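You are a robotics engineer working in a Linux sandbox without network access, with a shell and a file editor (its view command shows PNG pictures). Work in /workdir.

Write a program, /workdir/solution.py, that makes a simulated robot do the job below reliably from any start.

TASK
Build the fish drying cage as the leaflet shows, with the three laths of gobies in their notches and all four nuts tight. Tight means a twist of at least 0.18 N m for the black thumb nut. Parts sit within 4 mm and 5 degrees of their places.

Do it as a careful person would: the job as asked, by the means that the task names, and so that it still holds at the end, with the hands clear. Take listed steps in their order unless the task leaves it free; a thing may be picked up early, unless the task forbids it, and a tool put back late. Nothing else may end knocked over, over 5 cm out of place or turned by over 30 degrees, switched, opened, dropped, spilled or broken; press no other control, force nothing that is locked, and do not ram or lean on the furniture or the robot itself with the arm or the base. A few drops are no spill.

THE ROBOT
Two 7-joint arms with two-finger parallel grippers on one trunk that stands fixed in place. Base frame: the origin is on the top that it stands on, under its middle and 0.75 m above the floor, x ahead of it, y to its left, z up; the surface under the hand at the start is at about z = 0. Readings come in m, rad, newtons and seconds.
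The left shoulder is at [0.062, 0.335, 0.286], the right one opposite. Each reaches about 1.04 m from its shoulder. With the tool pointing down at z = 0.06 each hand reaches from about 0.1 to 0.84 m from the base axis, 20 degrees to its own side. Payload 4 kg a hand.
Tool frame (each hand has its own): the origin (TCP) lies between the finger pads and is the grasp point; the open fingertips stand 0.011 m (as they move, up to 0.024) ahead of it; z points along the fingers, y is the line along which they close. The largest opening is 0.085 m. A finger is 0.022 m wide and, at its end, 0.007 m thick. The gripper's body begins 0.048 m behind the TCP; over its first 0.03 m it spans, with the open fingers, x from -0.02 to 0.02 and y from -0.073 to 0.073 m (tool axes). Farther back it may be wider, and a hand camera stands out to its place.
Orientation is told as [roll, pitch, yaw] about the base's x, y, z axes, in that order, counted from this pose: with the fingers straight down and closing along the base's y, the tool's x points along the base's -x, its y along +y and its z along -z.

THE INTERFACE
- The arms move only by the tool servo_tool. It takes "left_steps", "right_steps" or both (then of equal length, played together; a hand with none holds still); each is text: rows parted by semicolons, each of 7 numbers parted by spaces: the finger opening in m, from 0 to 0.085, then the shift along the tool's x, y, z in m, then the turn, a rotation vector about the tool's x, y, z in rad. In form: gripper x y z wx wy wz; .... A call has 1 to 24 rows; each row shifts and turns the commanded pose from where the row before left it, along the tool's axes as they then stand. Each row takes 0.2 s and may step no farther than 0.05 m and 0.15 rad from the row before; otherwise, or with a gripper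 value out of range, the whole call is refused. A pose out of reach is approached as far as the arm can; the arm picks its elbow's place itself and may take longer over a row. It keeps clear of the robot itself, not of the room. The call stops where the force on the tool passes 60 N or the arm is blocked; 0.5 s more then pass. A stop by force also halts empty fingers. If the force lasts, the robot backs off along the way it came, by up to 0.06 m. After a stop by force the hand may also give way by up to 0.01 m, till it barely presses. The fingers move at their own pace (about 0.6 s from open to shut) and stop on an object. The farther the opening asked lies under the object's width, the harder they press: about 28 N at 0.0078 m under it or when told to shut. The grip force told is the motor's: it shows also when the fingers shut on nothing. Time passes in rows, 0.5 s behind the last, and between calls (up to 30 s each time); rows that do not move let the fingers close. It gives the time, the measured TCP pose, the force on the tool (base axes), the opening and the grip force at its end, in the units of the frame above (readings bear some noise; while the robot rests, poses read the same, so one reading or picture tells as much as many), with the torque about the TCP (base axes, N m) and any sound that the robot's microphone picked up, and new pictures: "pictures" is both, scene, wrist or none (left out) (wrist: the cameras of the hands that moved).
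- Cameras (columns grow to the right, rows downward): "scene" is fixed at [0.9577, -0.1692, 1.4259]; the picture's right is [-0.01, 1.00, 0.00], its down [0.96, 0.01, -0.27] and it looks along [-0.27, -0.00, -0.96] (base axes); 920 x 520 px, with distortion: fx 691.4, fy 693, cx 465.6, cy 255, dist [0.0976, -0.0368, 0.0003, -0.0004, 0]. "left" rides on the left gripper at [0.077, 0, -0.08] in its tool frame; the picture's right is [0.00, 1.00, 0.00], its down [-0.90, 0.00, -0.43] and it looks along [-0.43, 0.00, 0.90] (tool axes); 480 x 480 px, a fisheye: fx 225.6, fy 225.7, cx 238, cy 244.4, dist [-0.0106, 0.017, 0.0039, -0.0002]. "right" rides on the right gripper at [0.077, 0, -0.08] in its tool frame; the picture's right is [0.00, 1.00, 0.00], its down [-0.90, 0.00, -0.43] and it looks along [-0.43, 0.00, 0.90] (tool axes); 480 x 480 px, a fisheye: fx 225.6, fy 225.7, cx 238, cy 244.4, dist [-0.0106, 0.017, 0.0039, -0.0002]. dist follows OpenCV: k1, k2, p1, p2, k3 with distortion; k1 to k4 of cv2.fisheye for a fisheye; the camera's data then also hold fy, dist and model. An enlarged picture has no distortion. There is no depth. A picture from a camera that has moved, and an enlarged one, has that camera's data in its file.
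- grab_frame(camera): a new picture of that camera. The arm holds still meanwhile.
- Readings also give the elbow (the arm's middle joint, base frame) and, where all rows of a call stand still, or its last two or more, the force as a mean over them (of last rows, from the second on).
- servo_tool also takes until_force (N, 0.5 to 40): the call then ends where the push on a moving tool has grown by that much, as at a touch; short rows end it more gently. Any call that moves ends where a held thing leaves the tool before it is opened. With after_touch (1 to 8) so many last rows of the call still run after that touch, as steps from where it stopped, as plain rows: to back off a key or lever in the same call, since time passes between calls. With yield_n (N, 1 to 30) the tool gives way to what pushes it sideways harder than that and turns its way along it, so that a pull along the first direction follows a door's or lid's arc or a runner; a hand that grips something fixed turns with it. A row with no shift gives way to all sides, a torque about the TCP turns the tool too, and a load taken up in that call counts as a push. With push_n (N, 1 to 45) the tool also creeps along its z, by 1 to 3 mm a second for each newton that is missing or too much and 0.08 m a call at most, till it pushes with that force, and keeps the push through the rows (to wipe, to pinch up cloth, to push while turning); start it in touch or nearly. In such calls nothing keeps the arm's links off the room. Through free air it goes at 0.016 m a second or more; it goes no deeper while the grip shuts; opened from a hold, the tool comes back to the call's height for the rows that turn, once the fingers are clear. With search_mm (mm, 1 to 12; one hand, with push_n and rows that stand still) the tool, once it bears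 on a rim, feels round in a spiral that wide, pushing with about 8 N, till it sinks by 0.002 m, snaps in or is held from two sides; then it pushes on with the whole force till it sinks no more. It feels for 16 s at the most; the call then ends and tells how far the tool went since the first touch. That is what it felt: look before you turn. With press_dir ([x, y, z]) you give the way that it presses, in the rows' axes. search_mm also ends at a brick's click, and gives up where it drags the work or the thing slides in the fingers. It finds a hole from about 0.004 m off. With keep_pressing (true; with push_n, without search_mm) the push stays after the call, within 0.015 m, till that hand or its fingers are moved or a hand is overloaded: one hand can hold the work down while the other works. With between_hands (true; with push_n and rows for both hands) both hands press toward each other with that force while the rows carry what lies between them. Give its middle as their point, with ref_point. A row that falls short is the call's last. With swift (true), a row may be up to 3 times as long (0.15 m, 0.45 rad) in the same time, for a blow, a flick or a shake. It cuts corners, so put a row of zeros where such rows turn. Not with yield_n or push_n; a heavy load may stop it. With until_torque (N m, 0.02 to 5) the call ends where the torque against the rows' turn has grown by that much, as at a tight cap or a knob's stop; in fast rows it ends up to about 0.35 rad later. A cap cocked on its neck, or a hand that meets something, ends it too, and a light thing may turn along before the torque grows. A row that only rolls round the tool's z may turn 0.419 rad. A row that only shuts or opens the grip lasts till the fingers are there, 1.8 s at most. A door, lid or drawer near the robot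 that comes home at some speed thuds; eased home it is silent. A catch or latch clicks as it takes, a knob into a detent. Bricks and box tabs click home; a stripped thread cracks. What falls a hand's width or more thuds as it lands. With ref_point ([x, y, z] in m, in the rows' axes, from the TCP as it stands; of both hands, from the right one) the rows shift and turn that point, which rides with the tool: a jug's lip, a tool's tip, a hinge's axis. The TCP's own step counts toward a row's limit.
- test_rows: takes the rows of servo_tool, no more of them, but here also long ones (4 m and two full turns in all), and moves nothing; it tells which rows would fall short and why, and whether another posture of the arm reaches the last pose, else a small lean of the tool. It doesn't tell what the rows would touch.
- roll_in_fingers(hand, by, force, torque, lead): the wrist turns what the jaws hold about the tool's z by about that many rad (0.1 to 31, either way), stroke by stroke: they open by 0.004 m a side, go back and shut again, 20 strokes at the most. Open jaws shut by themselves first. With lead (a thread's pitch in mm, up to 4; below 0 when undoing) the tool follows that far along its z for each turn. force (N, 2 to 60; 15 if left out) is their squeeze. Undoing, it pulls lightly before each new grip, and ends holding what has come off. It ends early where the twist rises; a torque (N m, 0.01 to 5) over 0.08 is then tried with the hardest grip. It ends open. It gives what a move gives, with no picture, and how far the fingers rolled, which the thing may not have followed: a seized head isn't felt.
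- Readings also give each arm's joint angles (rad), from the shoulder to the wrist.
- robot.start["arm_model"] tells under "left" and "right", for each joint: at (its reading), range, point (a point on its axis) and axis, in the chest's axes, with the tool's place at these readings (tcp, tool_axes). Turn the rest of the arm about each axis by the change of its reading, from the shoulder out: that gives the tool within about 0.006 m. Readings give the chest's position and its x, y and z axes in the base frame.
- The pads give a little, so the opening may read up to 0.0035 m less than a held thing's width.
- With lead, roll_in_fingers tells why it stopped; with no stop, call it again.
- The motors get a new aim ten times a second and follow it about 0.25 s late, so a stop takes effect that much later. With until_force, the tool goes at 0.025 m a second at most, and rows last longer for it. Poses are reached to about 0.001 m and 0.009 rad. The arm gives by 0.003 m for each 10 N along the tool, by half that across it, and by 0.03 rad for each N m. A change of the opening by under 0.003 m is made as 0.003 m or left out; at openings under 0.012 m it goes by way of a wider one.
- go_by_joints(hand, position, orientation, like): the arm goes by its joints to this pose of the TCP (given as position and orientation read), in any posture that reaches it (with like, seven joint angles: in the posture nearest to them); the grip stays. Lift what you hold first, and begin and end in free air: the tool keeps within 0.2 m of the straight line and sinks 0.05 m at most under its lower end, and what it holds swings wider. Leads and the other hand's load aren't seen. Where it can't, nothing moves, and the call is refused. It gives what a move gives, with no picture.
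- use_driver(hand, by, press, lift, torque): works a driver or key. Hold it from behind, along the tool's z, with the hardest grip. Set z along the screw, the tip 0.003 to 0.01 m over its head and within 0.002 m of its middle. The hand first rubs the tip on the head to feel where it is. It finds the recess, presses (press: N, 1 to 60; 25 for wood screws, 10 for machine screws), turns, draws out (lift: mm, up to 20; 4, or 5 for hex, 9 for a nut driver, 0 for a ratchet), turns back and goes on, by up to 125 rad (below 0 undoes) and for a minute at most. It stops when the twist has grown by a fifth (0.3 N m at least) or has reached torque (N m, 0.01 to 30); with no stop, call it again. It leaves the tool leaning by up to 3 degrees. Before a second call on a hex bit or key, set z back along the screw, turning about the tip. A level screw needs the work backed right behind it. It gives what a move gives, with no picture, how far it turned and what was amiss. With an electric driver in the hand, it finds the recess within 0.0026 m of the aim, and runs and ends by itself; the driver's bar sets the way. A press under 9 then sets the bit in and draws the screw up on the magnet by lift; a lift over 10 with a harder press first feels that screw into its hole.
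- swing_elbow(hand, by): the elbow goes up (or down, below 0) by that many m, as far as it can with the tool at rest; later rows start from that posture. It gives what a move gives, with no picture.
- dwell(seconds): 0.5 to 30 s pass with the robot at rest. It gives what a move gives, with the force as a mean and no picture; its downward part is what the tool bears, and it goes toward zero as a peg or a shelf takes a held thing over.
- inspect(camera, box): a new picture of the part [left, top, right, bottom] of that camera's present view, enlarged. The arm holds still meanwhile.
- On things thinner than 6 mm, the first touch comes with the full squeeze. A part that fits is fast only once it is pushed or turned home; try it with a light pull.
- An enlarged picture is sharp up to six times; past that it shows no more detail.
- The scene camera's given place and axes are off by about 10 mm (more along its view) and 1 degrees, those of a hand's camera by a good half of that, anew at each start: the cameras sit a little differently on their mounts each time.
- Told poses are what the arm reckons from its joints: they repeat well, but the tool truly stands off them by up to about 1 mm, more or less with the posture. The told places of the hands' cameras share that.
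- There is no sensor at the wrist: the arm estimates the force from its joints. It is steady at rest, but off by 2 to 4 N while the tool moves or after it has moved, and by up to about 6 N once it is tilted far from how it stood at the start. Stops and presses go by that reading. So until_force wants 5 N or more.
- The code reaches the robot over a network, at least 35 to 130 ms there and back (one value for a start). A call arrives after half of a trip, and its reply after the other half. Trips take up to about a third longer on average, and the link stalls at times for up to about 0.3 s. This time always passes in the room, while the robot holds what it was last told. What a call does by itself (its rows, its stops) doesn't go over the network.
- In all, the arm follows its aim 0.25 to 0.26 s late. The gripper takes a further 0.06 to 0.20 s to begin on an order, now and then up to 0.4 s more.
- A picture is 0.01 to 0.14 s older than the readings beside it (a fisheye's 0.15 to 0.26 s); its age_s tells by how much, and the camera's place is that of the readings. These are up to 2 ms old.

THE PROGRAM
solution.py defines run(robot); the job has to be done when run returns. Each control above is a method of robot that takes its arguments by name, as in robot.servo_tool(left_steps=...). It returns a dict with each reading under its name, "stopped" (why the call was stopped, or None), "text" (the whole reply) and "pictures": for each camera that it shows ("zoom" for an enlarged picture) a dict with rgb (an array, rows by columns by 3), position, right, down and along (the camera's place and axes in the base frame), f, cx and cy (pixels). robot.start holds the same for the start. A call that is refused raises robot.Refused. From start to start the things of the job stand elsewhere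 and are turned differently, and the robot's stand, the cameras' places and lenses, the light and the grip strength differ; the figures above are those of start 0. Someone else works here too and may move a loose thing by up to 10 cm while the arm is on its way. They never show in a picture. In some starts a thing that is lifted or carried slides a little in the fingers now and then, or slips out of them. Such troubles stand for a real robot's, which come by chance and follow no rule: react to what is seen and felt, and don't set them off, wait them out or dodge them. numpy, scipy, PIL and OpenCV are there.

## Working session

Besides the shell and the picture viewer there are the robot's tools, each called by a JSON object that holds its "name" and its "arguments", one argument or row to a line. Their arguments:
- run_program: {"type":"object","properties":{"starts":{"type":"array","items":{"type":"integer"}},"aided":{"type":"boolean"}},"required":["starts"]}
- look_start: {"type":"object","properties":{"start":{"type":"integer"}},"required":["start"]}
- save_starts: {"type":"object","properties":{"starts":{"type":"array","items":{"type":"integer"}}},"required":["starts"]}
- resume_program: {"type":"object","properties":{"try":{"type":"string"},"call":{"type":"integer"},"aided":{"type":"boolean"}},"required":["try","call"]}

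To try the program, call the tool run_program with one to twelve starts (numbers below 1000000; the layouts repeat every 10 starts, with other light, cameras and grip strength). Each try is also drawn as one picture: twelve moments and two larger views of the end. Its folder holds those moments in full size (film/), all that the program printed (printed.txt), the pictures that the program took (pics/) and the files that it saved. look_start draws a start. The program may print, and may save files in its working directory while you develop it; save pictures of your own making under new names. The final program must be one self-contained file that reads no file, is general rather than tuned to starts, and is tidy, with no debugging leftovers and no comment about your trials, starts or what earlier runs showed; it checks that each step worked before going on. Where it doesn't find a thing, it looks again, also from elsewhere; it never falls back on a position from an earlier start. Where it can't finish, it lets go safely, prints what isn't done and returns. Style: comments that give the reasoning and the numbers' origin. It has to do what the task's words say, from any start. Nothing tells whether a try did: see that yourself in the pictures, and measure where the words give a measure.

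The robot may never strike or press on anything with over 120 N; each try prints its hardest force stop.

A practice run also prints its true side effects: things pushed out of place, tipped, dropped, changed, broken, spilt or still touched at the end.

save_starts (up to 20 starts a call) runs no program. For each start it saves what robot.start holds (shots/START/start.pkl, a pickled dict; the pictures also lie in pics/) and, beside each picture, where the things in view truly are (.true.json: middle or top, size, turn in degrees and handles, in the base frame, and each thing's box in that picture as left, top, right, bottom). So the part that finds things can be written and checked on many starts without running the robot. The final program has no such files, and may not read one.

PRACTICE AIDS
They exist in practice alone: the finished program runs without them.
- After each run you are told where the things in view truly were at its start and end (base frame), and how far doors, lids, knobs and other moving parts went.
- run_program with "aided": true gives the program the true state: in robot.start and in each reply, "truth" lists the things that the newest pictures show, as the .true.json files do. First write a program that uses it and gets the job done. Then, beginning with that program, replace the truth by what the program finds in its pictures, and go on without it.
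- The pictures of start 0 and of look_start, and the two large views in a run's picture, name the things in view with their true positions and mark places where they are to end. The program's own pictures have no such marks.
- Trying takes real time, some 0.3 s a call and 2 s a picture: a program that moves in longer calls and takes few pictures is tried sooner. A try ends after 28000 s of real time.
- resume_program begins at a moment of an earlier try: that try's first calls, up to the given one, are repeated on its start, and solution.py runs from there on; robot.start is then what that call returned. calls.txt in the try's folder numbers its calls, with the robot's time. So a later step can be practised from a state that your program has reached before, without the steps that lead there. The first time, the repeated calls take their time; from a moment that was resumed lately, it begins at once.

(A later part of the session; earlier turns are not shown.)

```bash
cd /workdir && cat src/50_arms.py src/60_bench.py src/70_plan.py
```

```text
# ---------------------------------------------------------------- arms

# Elbow up, forearm and upper arm in one upright plane, the wrist's roll in the middle of its range. With the
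# fingers down that is at a yaw of 180 degrees, with the camera on the far side.
POSTURE = np.array([0, 0.5, 0, 1.4, 0, 1.3, 0])
WIDE = 0.085


class Hand(Body):
    """A gripper: its measured pose, the pose it was last sent to, its camera and its arm's kinematics."""

    def __init__(self, name, start):
        super().__init__("hand", np.eye(4), shape=gripper_shape(WIDE))
        self.name, self.side, self.grip = name, 1 if name == "left" else -1, WIDE
        self.camera = Body("camera", TOLD_MOUNT.copy(), self)
        model, chest = start["arm_model"][name], frame(start["chest position"], np.array(start["chest axes"]).T)
        self.zero, self.limits = np.array(model["at"]), np.array(model["range"])
        self.pivots, self.axes = apply(chest, model["point"]), unit(np.array(model["axis"]) @ chest[:3, :3].T)
        self.tool_at_zero = chest @ frame(model["tcp"], np.array(model["tool_axes"]).T)
        self.shoulder = self.pivots[1]
        self.update(start)
        self.aim = self.pose

    def update(self, reply):
        def reading(key):
            return np.array(reply[f"{self.name}_{key}"], float)

        self.pose = frame(reading("position"), Rotation.from_euler("xyz", reading("orientation")).as_matrix()) @ DOWN
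        self.force, self.moment, self.joints = reading("force"), reading("moment"), reading("joint angles")
        self.opening, self.squeeze = float(reading("opening")), float(reading("gripper_force"))
        self.shape = gripper_shape(self.opening)

    def posture_for(self, target):
        """Joint angles near POSTURE that put the tool at a pose, or None if it is out of reach."""
        q = POSTURE.copy()
        bearing = np.arctan2(*(target[:2, 3] - self.shoulder[:2])[::-1])
        q[0], q[6] = -self.side * bearing, -self.side * wrap(heading(target) - bearing)
        # The elbow keeps 0.3 rad from straight, where the arm could no longer correct outward.
        low, high = self.limits[:, 0] + (0.1, 0.1, 0.1, 0.27, 0.1, 0.06, 0.35), self.limits[:, 1] - (0.1, 0.1, 0.1, 0.1, 0.1, 0.06, 0.35)
        for _ in range(40):
            T, points, axes = np.eye(4), [], []
            for pivot, axis, angle in zip(self.pivots, self.axes, q - self.zero):
                points.append(apply(T, pivot))
                axes.append(T[:3, :3] @ axis)
                T = T @ shift(*pivot) @ turn(*(axis * angle)) @ shift(*-pivot)
            T = T @ self.tool_at_zero
            miss = np.r_[target[:3, 3] - T[:3, 3], 0.3 * Rotation.from_matrix(target[:3, :3] @ T[:3, :3].T).as_rotvec()]
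            if np.linalg.norm(miss) < 0.5 * MM:
                return q
            J = np.c_[np.cross(axes, T[:3, 3] - np.array(points)), 0.3 * np.array(axes)].T
            step = J.T @ np.linalg.solve(J @ J.T + 2e-4 * np.eye(6), miss)
            q = np.clip(q + step * min(1, 0.4 / np.abs(step).max()), low, high)
        return None

    def within_reach(self, target):
        """The pose, with the fingers leaning outward as little as the arm needs to get there; or None."""
        out = unit(target[:2, 3] - self.shoulder[:2])
        for lean in (0, 0.1, 0.2, 0.3, 0.45):
            pose = frame(target[:3, 3], turn(lean * out[1], -lean * out[0])[:3, :3] @ target[:3, :3])
            if self.posture_for(pose) is not None:
                return pose
        return None

    def poses_along(self, targets, stride):
        """The pose after each row on straight lines through the targets, easing in and out of every leg."""
        poses, here = [], self.aim
        for target in targets:
            # The yaw is counted so that the wrist never rolls through the end of its range.
            yaws = [wrap(heading(T) - b) + b for T in (here, target) for b in [np.arctan2(*(T[:2, 3] - self.shoulder[:2])[::-1])]]
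            leans = [turn(z=-yaw) @ frame(axes=T[:3, :3]) for yaw, T in zip(yaws, (here, target))]
            lean = untwist(inverse(leans[0]) @ leans[1])[3:]
            way = target[:3, 3] - here[:3, 3]
            rows = max(np.linalg.norm(way) / stride, (abs(yaws[1] - yaws[0]) + np.linalg.norm(lean)) / 0.145, 1e-3)
            speed = np.ones(int(np.ceil(rows))) if rows <= 2 else np.r_[0.5, np.ones(int(np.ceil(rows)) - 1), 0.5]
            for s in np.cumsum(speed) / speed.sum():
                poses.append(shift(*(here[:3, 3] + s * way)) @ turn(z=yaws[0] + s * (yaws[1] - yaws[0])) @ leans[0] @ turn(*(s * lean)))
            here = target
        return poses

    def steps(self, poses):
        """servo_tool's text for these poses; the last of them becomes the aim."""
        rows = []
        for pose in poses:
            rows.append(" ".join(f"{v:.6f}" for v in (self.grip, *untwist(inverse(self.aim) @ pose))))
            self.aim = pose
        return "; ".join(rows)


class Rig:
    """The robot's calls, with the hands' state kept up to date."""

    def __init__(self, robot):
        self.robot = robot
        self.hands = [Hand(name, robot.start) for name in ("left", "right")]
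        self.lenses = {hand: robot.start["pictures"][hand.name] for hand in self.hands}
        self.standing = {}

    def count(self):  # DEBUG
        return "#%d" % self.robot.__dict__.get("i", len(self.robot.log) - 1)  # DEBUG

    def other(self, hand):
        return self.hands[hand is self.hands[0]]

    def call(self, control, **arguments):
        reply = getattr(self.robot, control)(**arguments)
        for hand in self.hands:
            if f"{hand.name}_position" in reply:
                hand.update(reply)
                self.standing.pop(hand, None)
        return reply

    def play(self, paths, **options):
        """Runs the hands through their poses together. Returns why they were stopped, or None."""
        count = max(map(len, paths.values()))
        for first in range(0, count, 24):
            steps = {f"{hand.name}_steps": hand.steps((poses + poses[-1:] * count)[first:min(first + 24, count)])
                     for hand, poses in paths.items()}
            stopped = self.call("servo_tool", **steps, **options)["stopped"]
            if stopped:
                for hand in paths:
                    hand.aim = hand.pose
                return stopped
        return None

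    def move(self, hand, *targets, stride=0.045, rest=0, **options):
        """Straight lines through the targets; rest adds rows in which the arm comes to a standstill."""
        poses = hand.poses_along(targets, stride)
        return self.play({hand: poses + poses[-1:] * rest}, **options)

    def take_posture(self, hand, pose):
        orientation = Rotation.from_matrix((pose @ DOWN)[:3, :3]).as_euler("xyz")
        self.call("go_by_joints", hand=hand.name, position=pose[:3, 3].tolist(), orientation=orientation.tolist(), like=POSTURE.tolist())
        hand.aim = pose

    def set_grip(self, hand, opening):
        hand.grip = opening
        self.play({hand: [hand.aim]})
        self.play({hand: [hand.aim]})

    def view(self, hand, picture):
        # Joint readings come in steps of 0.1 degree; the camera's told place gives the tool's pose more finely.
        if hand not in self.standing:
            hand.pose = camera_frame(picture) @ inverse(TOLD_MOUNT)
        for each in self.hands:
            self.standing.setdefault(each, Body("hand", each.pose, shape=each.shape))
        return View(picture, hand.camera, dict(self.standing))

    def look(self, hand):
        return self.view(hand, self.call("grab_frame", camera=hand.name)["pictures"][hand.name])

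    def zoom(self, hand, points, margin=6 * MM):
        """An enlarged picture of these points with a margin round them; None if they are out of sight."""
        whole = View(self.lenses[hand], hand.camera, {})
        points = np.atleast_2d(points)
        pixels = whole.project(points)
        pixels = pixels[whole.inside(pixels, 0)]
        if not len(pixels):
            return None
        low, high = pixels.min(0), pixels.max(0)
        distance = np.linalg.norm(points - whole.eye()[:3, 3], axis=1).min()
        half = np.clip((high - low).max() / 2 + whole.focal[0] * margin / distance, 35, 100)
        size = whole.rgb.shape[0]
        middle = np.clip((low + high) / 2, half, size - half)
        box = [int(v) for v in np.r_[middle - half, middle + half]]
        return self.view(hand, self.call("inspect", camera=hand.name, box=box)["pictures"]["zoom"])


# ---------------------------------------------------------------- what stands where

KIT = {"base": 1, "roof": 1, "long panel": 2, "lath": 3, "short panel": 2, "post": 4, "nut": 4}  # largest first
WORK_AREA = ((0.25, -0.72), (0.82, 0.72))  # all that the two hands can reach with the fingers down
MAT = 8 * MM  # the kit's mat above the table; the base's measured height corrects it
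# Where a hand looks from (x, y to its own side, quarter turns). Turning the camera between pictures lets
# its tilt on the mount be told from the parts' places. The second round is for what the first one misses.
ROUNDS = (((0.56, 0.46, 0), (0.44, 0.40, 1), (0.47, 0.22, -1), (0.56, 0.13, 0)),
          ((0.62, 0.52, 1), (0.38, 0.55, 0), (0.60, 0.30, -1), (0.42, 0.13, 0)))
LOOKOUT = 0.33  # height of the fingers for looking round: well over the rods, whose tips are at 0.19


class Trouble(Exception):
    """A step did not work out."""


class Bench:
    """The kit's parts as they were last seen."""

    def __init__(self, rig):
        self.rig, self.parts, self.base, self.mat = rig, [], None, MAT

    def bodies(self):
        return self.rig.hands + self.parts

    def of_kind(self, kind):
        return [part for part in self.parts if part.kind == kind]

    def resting(self, kind):
        return shift(z=self.mat + {"base": BOARD, "lath": RACK_HEIGHT}.get(kind, 0) * MM)

    def survey(self):
        """Calibrates the hand cameras and finds the whole kit."""
        rig, views = self.rig, []
        rig.play({hand: hand.poses_along([raised(hand.aim, 0.36 - hand.aim[2, 3])], 0.045) for hand in rig.hands})
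        for hand in rig.hands:
            rig.take_posture(hand, looking_down(0.52, hand.side * 0.33, 0.36, PI))
        for stations in ROUNDS:
            for pair in zip(stations, stations[::-1]):  # the hands go the same way, so they stay far apart
                poses = [looking_down(x, hand.side * y, LOOKOUT, PI + hand.side * k * PI / 2) for hand, (x, y, k) in zip(rig.hands, pair)]
                rig.play({hand: hand.poses_along([pose], 0.045) + [pose] * 2 for hand, pose in zip(rig.hands, poses)})
                views += [rig.look(hand) for hand in rig.hands]
            if stations is ROUNDS[0]:
                views += [view for hand in rig.hands for view in self.see_fingers(hand, views)]
            whole = [view for view in views if view.fisheye is not None]
            for kind, count in KIT.items():
                missing = count - len(self.of_kind(kind))
                if missing:
                    self.parts += find(whole, kind, self.resting(kind), WORK_AREA, missing, self.bodies())
                if kind in ("roof", "nut"):  # after the two boards, and after all parts
                    self.calibrate(views)
            if len(self.parts) == sum(KIT.values()):
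                return
        raise Trouble("not found: " + ", ".join(kind for kind, count in KIT.items() if len(self.of_kind(kind)) < count))

    def see_fingers(self, hand, views):
        """Finds a camera's place on its hand from the open fingers; the task sheet gives it to about 6 mm."""
        own = [view for view in views if view.camera is hand.camera]
        sweep(own, [hand], hand.camera, (18, 18, 22, 0, 0, 0), [], step=1.3)
        fit(own, [hand], {hand.camera: (6, 6, 6, 12, 12, 12)}, [], (1.5, 1, 0.7, 0.5))
        pads = [[(x, way * (WIDE / 2 + 3 * MM), z) for x in (-0.011, 0.011) for z in (-0.026, 0.011)] for way in (1, -1)]
        close = [self.rig.zoom(hand, apply(hand.pose, pad)) for pad in pads]
        fit(own + close, [hand], {hand.camera: (6, 6, 6, 12, 12, 12)}, [], (0.7, 0.5, 0.3))
        return close

    def calibrate(self, views):
        """Fits the cameras' mounts and all parts together; the arms' own reckoning may be off a little, too."""
        freedom = {part: play_of(part, 3, 30, 3 if part.kind in ("base", "lath") else 1, 2) for part in self.parts}
        freedom.update({hand.camera: (1, 1, 1, 10, 10, 10) for hand in self.rig.hands})
        freedom.update({view.hands[view.camera.parent]: (0.3, 0.3, 0.3, 1, 1, 1) for view in views})
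        fit(views, self.bodies(), freedom, self.bodies(), (1.5, 1, 0.7, 0.5, 0.3))
        for self.base in self.of_kind("base"):
            self.mat = self.base.pose[2, 3] - BOARD * MM


# ---------------------------------------------------------------- where parts go, and how they are held

class Seat:
    """A part's place in the cage, in the base's frame. entry is how far above it the fit begins (m)."""

    def __init__(self, kind, x, y, z, yaw, entry):
        self.kind, self.entry, self.part = kind, entry * MM, None
        self.nominal = shift(x * MM, y * MM, z * MM) @ turn(z=yaw)

    def variants(self):
        """The turns that look the same once the part is in."""
        count = {"post": 1, "nut": 8}.get(self.kind, 2)
        return [turn(z=2 * PI * k / count) for k in range(count)]


def leaflet():
    """The leaflet's steps 2 to 7 (step 1 is the base itself), each with its seats."""
    (a, b), top = CORNERS[0], POST_HEIGHT + ROOF_THICKNESS
    # A post's grooves face its two neighbours; a lath's lower bar meets the panels first.
    return [[Seat("post", x, y, 0, PI + k * PI / 2, ROD_TIP) for k, (x, y) in enumerate(CORNERS)],
            [Seat("short panel", x, 0, 0, PI / 2, POST_HEIGHT) for x in (a, -a)],
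            [Seat("long panel", 0, y, 0, 0, POST_HEIGHT) for y in (b, -b)],
            [Seat("lath", x, 0, PANEL_HEIGHT - NOTCH_DEPTH, PI / 2, NOTCH_DEPTH + 7) for x in NOTCHES],
            [Seat("roof", 0, 0, POST_HEIGHT, 0, ROD_TIP - POST_HEIGHT)],
            [Seat("nut", x, y, top, 0, ROD_TIP - top) for x, y in CORNERS]]


# How wide each part is in the fingers and at what height of it the fingertips end (mm): over the whole top
# bar of a panel, short of a lath's fish, clear of the roof's board and of what a nut rests on.
HOLDS = {"post": (24, POST_HEIGHT - 32), "short panel": (6, PANEL_HEIGHT - 21), "long panel": (6, PANEL_HEIGHT - 27),
         "lath": (8, -5), "roof": (15.6, ROOF_THICKNESS + 3), "nut": (28, 2.5)}
SLACK = 18 * MM  # the fingers open this much wider than the part


def grasps(kind):
    """Tool poses in a part's frame, each with its lean. Leaning about the closing axis adds reach."""
    width, height = HOLDS[kind]
    count = {"post": 4, "nut": 8}.get(kind, 2)
    for lean in (0,) if kind in ("nut", "post") else (0, 0.2, -0.2, 0.35, -0.35):
        for k in range(count):
            # A leaning pad's lower corner dips by about 7 mm times the lean.
            tips = shift(z=(height + 7 * abs(lean)) * MM) @ turn(z=2 * PI * k / count) @ DOWN
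            yield tips @ turn(y=lean) @ shift(z=-fingertip(width * MM)), abs(lean)


class Plan:
    """Which hand takes which part to which seat, and how."""

    def __init__(self, hand, part, grasp, seat, variant):
        self.hand, self.part, self.grasp, self.seat, self.variant = hand, part, grasp, seat, variant


def clearance(bench, part):
    """The height for a part's origin at which it passes over everything, the roof's handle included."""
    return bench.base.pose[2, 3] + (ROD_TIP + 25) * MM - part.shape.corners[:, 2].min()


def choose(bench, parts, seats):
    """The most comfortable way to bring one of the parts to one of the seats, or None."""
    options, least = [], np.full((len(parts), len(seats)), np.inf)
    for hand, (i, part), (j, seat) in itertools.product(bench.rig.hands, enumerate(parts), enumerate(seats)):
        for (grasp, lean), variant in itertools.product(grasps(part.kind), seat.variants()):
            ends = [part.place(), bench.base.pose @ seat.nominal @ variant]
            cost = 10 * lean + 0.2 * np.linalg.norm(hand.aim[:2, 3] - ends[0][:2, 3])
            for tool in (T @ grasp for T in ends):
                way = tool[:2, 3] - hand.shoulder[:2]
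                roll = wrap(heading(tool) - np.arctan2(way[1], way[0]))
                cost += 20 * max(np.linalg.norm(way) - 0.55, 0) + 0.2 * roll ** 2
            options.append(((i, j), cost, ends, Plan(hand, part, grasp, seat, variant)))
            least[i, j] = min(least[i, j], cost)
    # Parts and seats are paired as a whole, lest the last part be left with a seat that no hand can bring it to.
    pairs = set(zip(*linear_sum_assignment(least)))
    for _, _, ends, plan in sorted(options, key=lambda option: (option[0] not in pairs, option[1])):
        bulk = gripper_shape(HOLDS[plan.part.kind][0] * MM + SLACK, with_camera=True)
        others = [other for other in bench.parts if other is not plan.part]
        if any(overlap(Body("hand", T @ plan.grasp, shape=bulk), other, 1 * MM) for T in ends for other in others):
            continue
        ends += [raised(ends[0], 0.04), raised(ends[1], clearance(bench, plan.part) - ends[1][2, 3])]
        if all(plan.hand.posture_for(T @ plan.grasp) is not None for T in ends[::-1]):
            return plan
    return None
```

```bash
cd /workdir && cat src/80_job.py dev/hook.py dev/exp_job.py dev/replay.py; ls dev runs | head -150
```

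```text
# ---------------------------------------------------------------- the job

# The spots of a part that are worth an enlarged picture (mm, in its own frame).
MARKS = {"post": [(0, 0, 0), (0, 0, POST_HEIGHT)], "nut": [(0, 0, NUT_HEIGHT)], "lath": [(64, 0, 8), (-64, 0, 8)],
         "short panel": [(x, 0, z) for x in (50, -50) for z in (0, PANEL_HEIGHT)],
         "long panel": [(x, 0, PANEL_HEIGHT) for x in (80, -80)], "roof": [(x, y, ROOF_THICKNESS) for x, y in CORNERS]}
TURN_STEP = np.radians(0.5)
EMPTY_CLEARANCE = 0.25  # the TCP's height at which empty fingers pass over everything


class Job:
    def __init__(self, robot):
        self.rig = Rig(robot)
        self.bench = Bench(self.rig)
        self.steps = leaflet()

    # ---- moving and looking

    def travel(self, hand, target, height=EMPTY_CLEARANCE, rest=2):
        """Up to a safe height, across, and down."""
        ends = [raised(T, max(height - T[2, 3], 0)) for T in (hand.aim, target)]
        ends = [hand.within_reach(T) for T in ends]
        if any(T is None for T in ends):
            raise Trouble(f"the way is out of the {hand.name} hand's reach")
        stopped = self.rig.move(hand, *ends, target, rest=rest)
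        if stopped:
            raise Trouble(f"the {hand.name} hand was stopped: {stopped}")

    def park(self, hand):
        pose = looking_down(0.42, hand.side * 0.58, LOOKOUT, PI)
        if np.linalg.norm(hand.aim[:3, 3] - pose[:3, 3]) > 0.01:
            self.travel(hand, pose, rest=0)

    def observe(self, hand, part, close=True):
        """The hand camera's picture, and enlargements of the part's marks on the camera's side."""
        views = [self.rig.look(hand)]
        for mark in apply(part.place(), np.array(MARKS[part.kind]) * MM) if close else ():
            if apply(inverse(hand.pose), mark)[0] > -0.03:
                views.append(self.rig.zoom(hand, mark, 24 * MM))
        return [view for view in views if view]

    def align(self, hand, body, goal):
        """Nudges the hand till a body that rides on it is at the goal, as nearly as the arm's steps allow."""
        for _ in range(4):
            T = body.place()
            # The arm takes up poses in steps of 1 mm and half a degree, so only whole steps are asked for.
            spin = untwist(goal @ inverse(T))[3:]
            spin = TURN_STEP * np.round(spin / TURN_STEP) * (np.abs(spin) > 0.56 * TURN_STEP)
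            way = goal[:3, 3] - T[:3, 3] - np.cross(spin, T[:3, 3] - hand.pose[:3, 3])
            way = MM * np.round(way / MM) * (np.abs(way) > (0.58 * MM, 0.58 * MM, 1.2 * MM))
            note("   miss", untwist(inverse(goal) @ T) * 1e3)  # DEBUG
            if not (spin.any() or way.any()):
                return
            self.rig.move(hand, frame(hand.aim[:3, 3] + way, turn(*spin)[:3, :3] @ hand.aim[:3, :3]), rest=2)
            self.rig.look(hand)

    # ---- picking

    def pick(self, plan):
        rig, bench, hand, part = self.rig, self.bench, plan.hand, plan.part
        width = HOLDS[part.kind][0] * MM
        hand.grip = width + SLACK
        self.travel(hand, raised(part.place() @ plan.grasp, 0.05))
        views = self.observe(hand, part)
        before = part.pose
        share = lay_on(views, part, bench.bodies(), 2.5)
        note(rig.count(), "pick", part.kind, hand.name, "share %.2f" % share, "moved", untwist(inverse(before) @ part.pose) * 1e3, part.pose[:3, 3] * 1e3)  # DEBUG
        self.show(views, [part], "pick")  # DEBUG
        if share < SURE:
            raise Trouble(f"the {part.kind} is not where it was")
        # A leaning panel is taken half upright, which leaves it free on both sides in its stand.
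        tilt = untwist(turn(z=-heading(part.pose)) @ part.pose)[3:5]
        goal = part.pose @ turn(*(-tilt / 2)) @ plan.grasp
        stopped = rig.move(hand, goal @ shift(z=-0.035)) or rig.move(hand, goal, stride=0.006, rest=2, until_force=10)
        if stopped:
            raise Trouble(f"the fingers met something on the way to the {part.kind}: {stopped}")
        rig.look(hand)
        note("   off", untwist(inverse(goal) @ hand.pose) * 1e3, hand.force)  # DEBUG
        rig.set_grip(hand, 0)
        note("   opening", round(hand.opening * 1e3, 1), hand.squeeze, hand.force, hand.moment * 100)  # DEBUG
        if not width - 4 * MM < hand.opening < width + 1.5 * MM:
            raise Trouble(f"the fingers did not close on the {part.kind}")
        # The pads centre and square the part; along them it stays as it stood.
        x, _, z, _, pivot, _ = untwist(inverse(hand.pose) @ part.pose @ plan.grasp)
        plan.pads = Body("pads", shift(x, 0, z) @ turn(y=pivot), hand)
        part.parent, part.pose = plan.pads, inverse(plan.grasp)
        views, before = self.observe(hand, part), plan.pads.pose
        fit(views, [part], {plan.pads: (1, 0.4, 0.1, 3, 1, 4)}, bench.bodies(), (0.7, 0.5, 0.3))
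        note(rig.count(), "   held share %.2f" % agreement(views, part, bench.bodies())[0], untwist(before) * 1e3, "->", untwist(plan.pads.pose) * 1e3)  # DEBUG
        self.show(views, [part], "held")  # DEBUG
        if rig.move(hand, hand.aim @ shift(z=-0.035) if "panel" in part.kind else raised(hand.aim, 0.035), stride=0.015):
            raise Trouble(f"the {part.kind} did not come up")

    # ---- fitting

    def supports(self, seat):
        """The bodies that a seat is made of: the base's rods, two posts' grooves or two panels' notches."""
        kind = {"short panel": "post", "long panel": "post", "lath": "long panel"}.get(seat.kind)
        others = [other for step in self.steps for other in step if other.kind == kind]
        return sorted(others, key=lambda other: np.linalg.norm(other.nominal[:2, 3] - seat.nominal[:2, 3]))[:2]

    def seat_pose(self, plan):
        """Where the part has to go, as the parts that take it really stand within their play."""
        base, seat = self.bench.base.pose, plan.seat
        shifts = []
        for support in self.supports(seat):
            along = apply(inverse(seat.nominal), support.nominal[:3, 3])[0]
            mouth = apply(seat.nominal, (along, 0, seat.entry))
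            found = inverse(base @ seat.nominal) @ support.part.place() @ inverse(support.nominal @ support.variant)
            shifts.append(np.r_[along, apply(found, mouth)[:2] - (along, 0)])
        if not shifts:
            return base @ seat.nominal @ plan.variant
        (a, xa, ya), (b, xb, yb) = shifts
        return base @ seat.nominal @ shift((xa + xb) / 2, (ya + yb) / 2) @ turn(z=(ya - yb) / (a - b)) @ plan.variant

    def measure_hold(self, plan, views):
        """Where the part sits in the fingers: it can slide along the pads and pivot between them."""
        bodies = self.bench.bodies()
        before, share = plan.pads.pose, agreement(views, plan.part, bodies)[0]
        sweep(views, [plan.part], plan.pads, (3, 0, 10, 0, 80, 0), bodies, step=0.7)
        fit(views, [plan.part], {plan.pads: (1, 0.3, 1, 3, 10, 3)}, bodies, (1, 0.7, 0.5, 0.3))
        better = agreement(views, plan.part, bodies)[0]
        note("   hold %.2f %.2f" % (share, better), untwist(inverse(before) @ plan.pads.pose) * 1e3)  # DEBUG
        if better > share + 0.08:
            note("   SLID")  # DEBUG
            return better
        plan.pads.pose = before
        return share

    def measure_seat(self, plan, views):
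        bench = self.bench
        cage = [bench.base] + [seat.part for step in self.steps for seat in step if seat.part]
        sweep(views, cage, bench.base, (3, 3, 0, 0, 0, 15), bench.bodies())
        fit(views, cage, {bench.base: (1, 1, 0.1, 0.1, 0.1, 3)}, bench.bodies(), (0.7, 0.5, 0.3))

    def put(self, plan):
        rig, bench, hand, part, seat = self.rig, self.bench, plan.hand, plan.part, plan.seat

        def tool_for(height):
            return raised(self.seat_pose(plan), height) @ inverse(plan.pads.pose @ part.pose)

        gap = 6 * MM
        self.travel(hand, tool_for(seat.entry + gap), tool_for(0)[2, 3] - self.seat_pose(plan)[2, 3] + clearance(bench, part))
        views = self.observe(hand, part)
        before, was = plan.pads.pose, self.seat_pose(plan)
        share = self.measure_hold(plan, views)
        self.measure_seat(plan, views)
        note(rig.count(), "hover", "share %.2f" % share, "pads", untwist(before) * 1e3, "->", untwist(plan.pads.pose) * 1e3, "seat", untwist(inverse(was) @ self.seat_pose(plan)) * 1e3, hand.force)  # DEBUG
        self.show(views, bench.parts, "hover")  # DEBUG
        for attempt in range(6):
            self.align(hand, part, raised(self.seat_pose(plan), seat.entry + gap))
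            over = hand.aim
            stopped = rig.move(hand, raised(over, -gap - min(8 * MM, seat.entry - 3 * MM)), stride=0.002, rest=2, until_force=6)
            views = self.observe(hand, part)
            before = plan.pads.pose
            share = self.measure_hold(plan, views)
            miss = untwist(inverse(raised(self.seat_pose(plan), seat.entry)) @ part.place())
            note(rig.count(), "   peck", stopped, "share %.2f" % share, "slid", untwist(inverse(before) @ plan.pads.pose) * 1e3, "at", miss * 1e3, hand.force, hand.moment * 100)  # DEBUG
            self.show(views, bench.parts, "peck")  # DEBUG
            if part.kind == "nut" or not stopped and miss[2] < -4 * MM:
                break
            rig.move(hand, over, rest=2)
            rig.look(hand)
        else:
            raise Trouble(f"the {part.kind} does not go in")
        if part.kind == "nut":
            self.tighten(plan)
        else:
            rest = part.place()[2, 3] - self.seat_pose(plan)[2, 3]
            stopped = rig.move(hand, raised(hand.aim, 8 * MM - rest), until_force=12) if rest > 12 * MM else None
            note("   down", stopped, hand.force)  # DEBUG
            rest = part.place()[2, 3] - self.seat_pose(plan)[2, 3]
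            stopped = rig.move(hand, raised(hand.aim, -2.5 * MM - rest), stride=0.002, until_force=6)
            note("   home", stopped, untwist(inverse(self.seat_pose(plan)) @ part.place()) * 1e3, hand.force)  # DEBUG
        rig.set_grip(hand, HOLDS[part.kind][0] * MM + SLACK)
        part.parent, part.pose = bench.base, inverse(bench.base.pose) @ self.seat_pose(plan)
        seat.part, seat.variant = part, plan.variant
        rig.move(hand, raised(hand.aim, 0.065), stride=0.03, rest=2)
        views = self.observe(hand, part)
        share = lay_on(views, part, bench.bodies(), 1.5)
        note(rig.count(), "   placed share %.2f" % share, untwist(inverse(seat.nominal @ plan.variant) @ part.pose) * 1e3)  # DEBUG
        self.show(views, bench.parts, "placed")  # DEBUG

    def tighten(self, plan):
        hand = plan.hand
        for _ in range(ROLLS):
            reply = self.rig.call("roll_in_fingers", hand=hand.name, by=31 if ROLLS > 1 else 2.5, torque=0.3, lead=1.0)
            note("   roll", hand.pose[:3, 3] * 1e3, hand.force)  # DEBUG
            hand.aim = hand.pose
            if reply["stopped"]:
                break

    def build(self):
        if not self.bench.parts:  # DEBUG
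          self.bench.survey()
        for part in self.bench.parts: note(part.kind, part.pose[:3, 3] * 1e3, round(np.degrees(heading(part.pose)), 1))  # DEBUG
        for hand in self.rig.hands: note(hand.name, untwist(inverse(TOLD_MOUNT) @ hand.camera.pose) * 1e3)  # DEBUG
        for seats in self.steps[:STEPS]:
            while not all(seat.part for seat in seats):
                SNAP(self)  # DEBUG
                loose = [part for part in self.bench.of_kind(seats[0].kind) if all(seat.part is not part for seat in seats)]
                plan = choose(self.bench, loose, [seat for seat in seats if not seat.part])
                if plan is None:
                    raise Trouble(f"no hand can bring a {seats[0].kind} to its place")
                self.park(self.rig.other(plan.hand))
                self.pick(plan)
                self.put(plan)
        for hand in self.rig.hands:
            self.park(hand)

    def show(self, views, bodies, label):  # DEBUG
        SHOW(self, views, bodies, label)  # DEBUG


STEPS, ROLLS = 6, 5  # DEBUG
def SHOW(*a): pass  # DEBUG
def SNAP(*a): pass  # DEBUG


# ======================= development hook (not part of the final program)
import pickle as _pickle, time as _time, traceback as _tb
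class _Logged:
    def __init__(s, robot):
        s._r = robot; s.start = robot.start; s.Refused = robot.Refused; s.log = [("start", {}, s._strip(robot.start))]; s.t0=_time.time(); s.spent={}; s.first=s.log[0][2]; s.offset=0; s.t=0
    def _strip(s, r):
        r = dict(r)
        if r.get("pictures"):
            r["pictures"] = {c: dict(p, rgb=cv2.imencode(".png", np.asarray(p["rgb"]))[1]) for c, p in r["pictures"].items()}
        return r
    def __getattr__(s, name):
        f = getattr(s._r, name)
        def g(**k):
            t=_time.time()
            try: r = f(**k)
            except s.Refused as e:
                s.log.append((name, k, {"refused": str(e)})); print("REFUSED", name, e); raise
            s.spent[name]=s.spent.get(name,0)+_time.time()-t
            s.log.append((name, k, s._strip(r))); s.t=r.get('t',s.t)
            if r.get("stopped") or name in ("roll_in_fingers",) or "search_mm" in k or "sound" in r["text"].lower():
                note("   call", len(s.log)-1, name, "STOP", str(r.get("stopped")).replace("the force on the tool changed by as much as was asked; the commanded pose now lies on the row's line, as far along as the tool got","touch"), "|", " / ".join(l for l in r["text"].split("\n") if not l.startswith(("left_","right_","chest","left joints","right joints","stopped in")))[:400])
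            return r
        return g
def _wrap(fn):
    def run(robot):
        L = _Logged(robot)
        try: fn(L)
        except Exception: note(_tb.format_exc()); print(_tb.format_exc().strip().split('\n')[-1][:200])
        finally:
            _pickle.dump(L.log, open("log.pkl", "wb")); open("notes.txt", "w").write("\n".join(NOTES)+"\n")
            print("real s", round(_time.time()-L.t0), "cpu", round(_time.process_time()), {k:round(v) for k,v in L.spent.items()}, "calls", len(L.log))
    return run
def _draw(view, bodies, blockers, up=1.25):
    im = cv2.resize(view.rgb.astype(np.uint8), None, fx=up, fy=up, interpolation=cv2.INTER_CUBIC)
    for c in contours([view], bodies, blockers):
        off, st = c.nearest_edges(0.3e-3); ok = (np.abs(off) < np.maximum(1, 0.5e-3 * c.scale)) & (st > FAINT)
        for u, cr, o in zip(c.pixels, c.crease, ok):
            cv2.circle(im, tuple(int(a) for a in np.round(((u + .5) * up - .5) * 16)), 13, ((0, 255, 0) if not cr else (0, 200, 255)) if o else (255, 0, 0), -1, cv2.LINE_AA, 4)
    return im
def SHOW(job, views, bodies, label):
    im = np.hstack([_draw(v, bodies, job.bench.bodies()) for v in views[:4]])
    cv2.imwrite("v%04d_%s.jpg" % (int(job.rig.count()[1:]), label), im[..., ::-1], [cv2.IMWRITE_JPEG_QUALITY, 88])
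def SNAP(job):
    parts = job.bench.parts; L = job.rig.robot
    st = dict(start=L.first, mat=job.bench.mat, hands=[(h.camera.pose, h.aim, h.grip) for h in job.rig.hands],
              parts=[(p.kind, p.place()) for p in parts],
              seats=[[(parts.index(s.part), s.variant) if s.part else None for s in step] for step in job.steps])
    n = len(L.log) - 1 + L.offset
    _pickle.dump(st, open("state%04d.pkl" % n, "wb")); note("== state", n, "t", job.rig.robot.t)
def _resume(robot, run, n):
    st = _pickle.load(open("/workdir/runs/%s/state%04d.pkl" % (run, n), "rb"))
    now = robot.start; robot.first = st["start"]; robot.offset = n
    robot.start = dict(st["start"], pictures={c: dict(p, rgb=cv2.imdecode(p["rgb"], 1)) for c, p in st["start"]["pictures"].items()})
    job = Job(robot); job.rig.call("dwell", seconds=0.5)
    for h, (c, a, g) in zip(job.rig.hands, st["hands"]): h.camera.pose, h.aim, h.grip = c, a, g
    b = job.bench; b.mat = st["mat"]; b.parts = [Body(k, T) for k, T in st["parts"]]; b.base = b.of_kind("base")[0]
    for step, S in zip(job.steps, st["seats"]):
        for s, v in zip(step, S):
            if v: s.part, s.variant = b.parts[v[0]], v[1]; s.part.attach(b.base)
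    return job
STEPS, ROLLS = 6, 1
run=_wrap(lambda robot: Job(robot).build())
"""dev: load logs, replay them, draw overlays"""
import sys, pickle, importlib, cv2, numpy as np, glob
sys.path.insert(0,'/workdir/dev')
def load_log(run):
    log=pickle.load(open(f'/workdir/runs/{run}/log.pkl','rb'))
    return log
def unpack(r):
    r=dict(r)
    if r.get("pictures"): r["pictures"]={c:dict(p,rgb=cv2.imdecode(p["rgb"],1)) for c,p in r["pictures"].items()}
    return r
class End(BaseException): pass
class Replay:
    class Refused(Exception): pass
    def __init__(s,run,stop=None):
        s.log=load_log(run); s.start=unpack(s.log[0][2]); s.i=0; s.stop=stop
    def __getattr__(s,name):
        def g(**k):
            s.i+=1
            if s.i>=len(s.log) or (s.stop and s.i>s.stop): raise End(f"end at {s.i}")
            n,kk,r=s.log[s.i]
            if n!=name: raise End(f"diverged at {s.i}: {name} vs {n}")
            if "refused" in r: raise s.Refused(r["refused"])
            return unpack(r)
        return g
def views_of(S,run,stop=None):
    """all views of a log, with a rig"""
    log=load_log(run); rp=Replay(run); rig=S.Rig(rp); V=[]
    for n,k,r in log[1:stop]:
        if "refused" in r: rp.i+=1; continue
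        r=rig.call(n,**k)
        if n in("grab_frame","inspect") and k["camera"]!="scene":
            h=rig.hands[k["camera"]=="right"]; v=rig.view(h,list(r["pictures"].values())[0]); v.index=rp.i; V.append(v)
    return rig,V
def draw(S,view,bodies,blockers,up=1.5,label=""):
    im=cv2.resize(view.rgb.astype(np.uint8),None,fx=up,fy=up,interpolation=cv2.INTER_CUBIC)
    for c in S.contours([view],bodies,blockers):
        off,st=c.nearest_edges(0.3e-3); ok=(np.abs(off)<np.maximum(1,0.5e-3*c.scale))&(st>S.FAINT)
        for u,cr,o in zip(c.pixels,c.crease,ok):
            cv2.circle(im,tuple(int(a) for a in np.round(((u+.5)*up-.5)*16)),14,((0,255,0) if not cr else (0,200,255)) if o else (255,0,0),-1,cv2.LINE_AA,4)
    cv2.putText(im,label,(4,16),0,.5,(255,0,255),1)
    return im
def sheet(ims,out,cols=3):
    ims=list(ims); h=max(i.shape[0] for i in ims); w=max(i.shape[1] for i in ims)
    ims=[np.pad(i,((0,h-i.shape[0]),(0,w-i.shape[1]),(0,0))) for i in ims]
    while len(ims)%cols: ims.append(ims[0]*0)
    cv2.imwrite(out,np.vstack([np.hstack(ims[i:i+cols]) for i in range(0,len(ims),cols)])[...,::-1])
dev:
base0.py
cam.py
dims.json
exp_job.py
exp_nut.py
exp_survey.py
g0.py
hook.py
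k.py
kin.py
m2.py
m3.py
m4.py
m5.py
m6.py
m7.py
m8.py
measure.py
mont.py
replay.py
sol.py
t1.py
t2.py
t3.py
t4.py
t5.py
t6.py

runs:
002_start6
003_start6
005_start0
006_start0
007_start0
008_start0
008_start1
008_start13
008_start14
008_start2
008_start27
008_start3
008_start4
008_start5
008_start6
008_start8
008_start9
009_start0
009_start1
010_start0
010_start1
011_start0
011_start2
011_start3
011_start4
012_start0
013_start0
014_start20
014_start21
014_start22
014_start23
014_start24
014_start25
014_start26
014_start27
014_start28
014_start29
014_start30
014_start31
```

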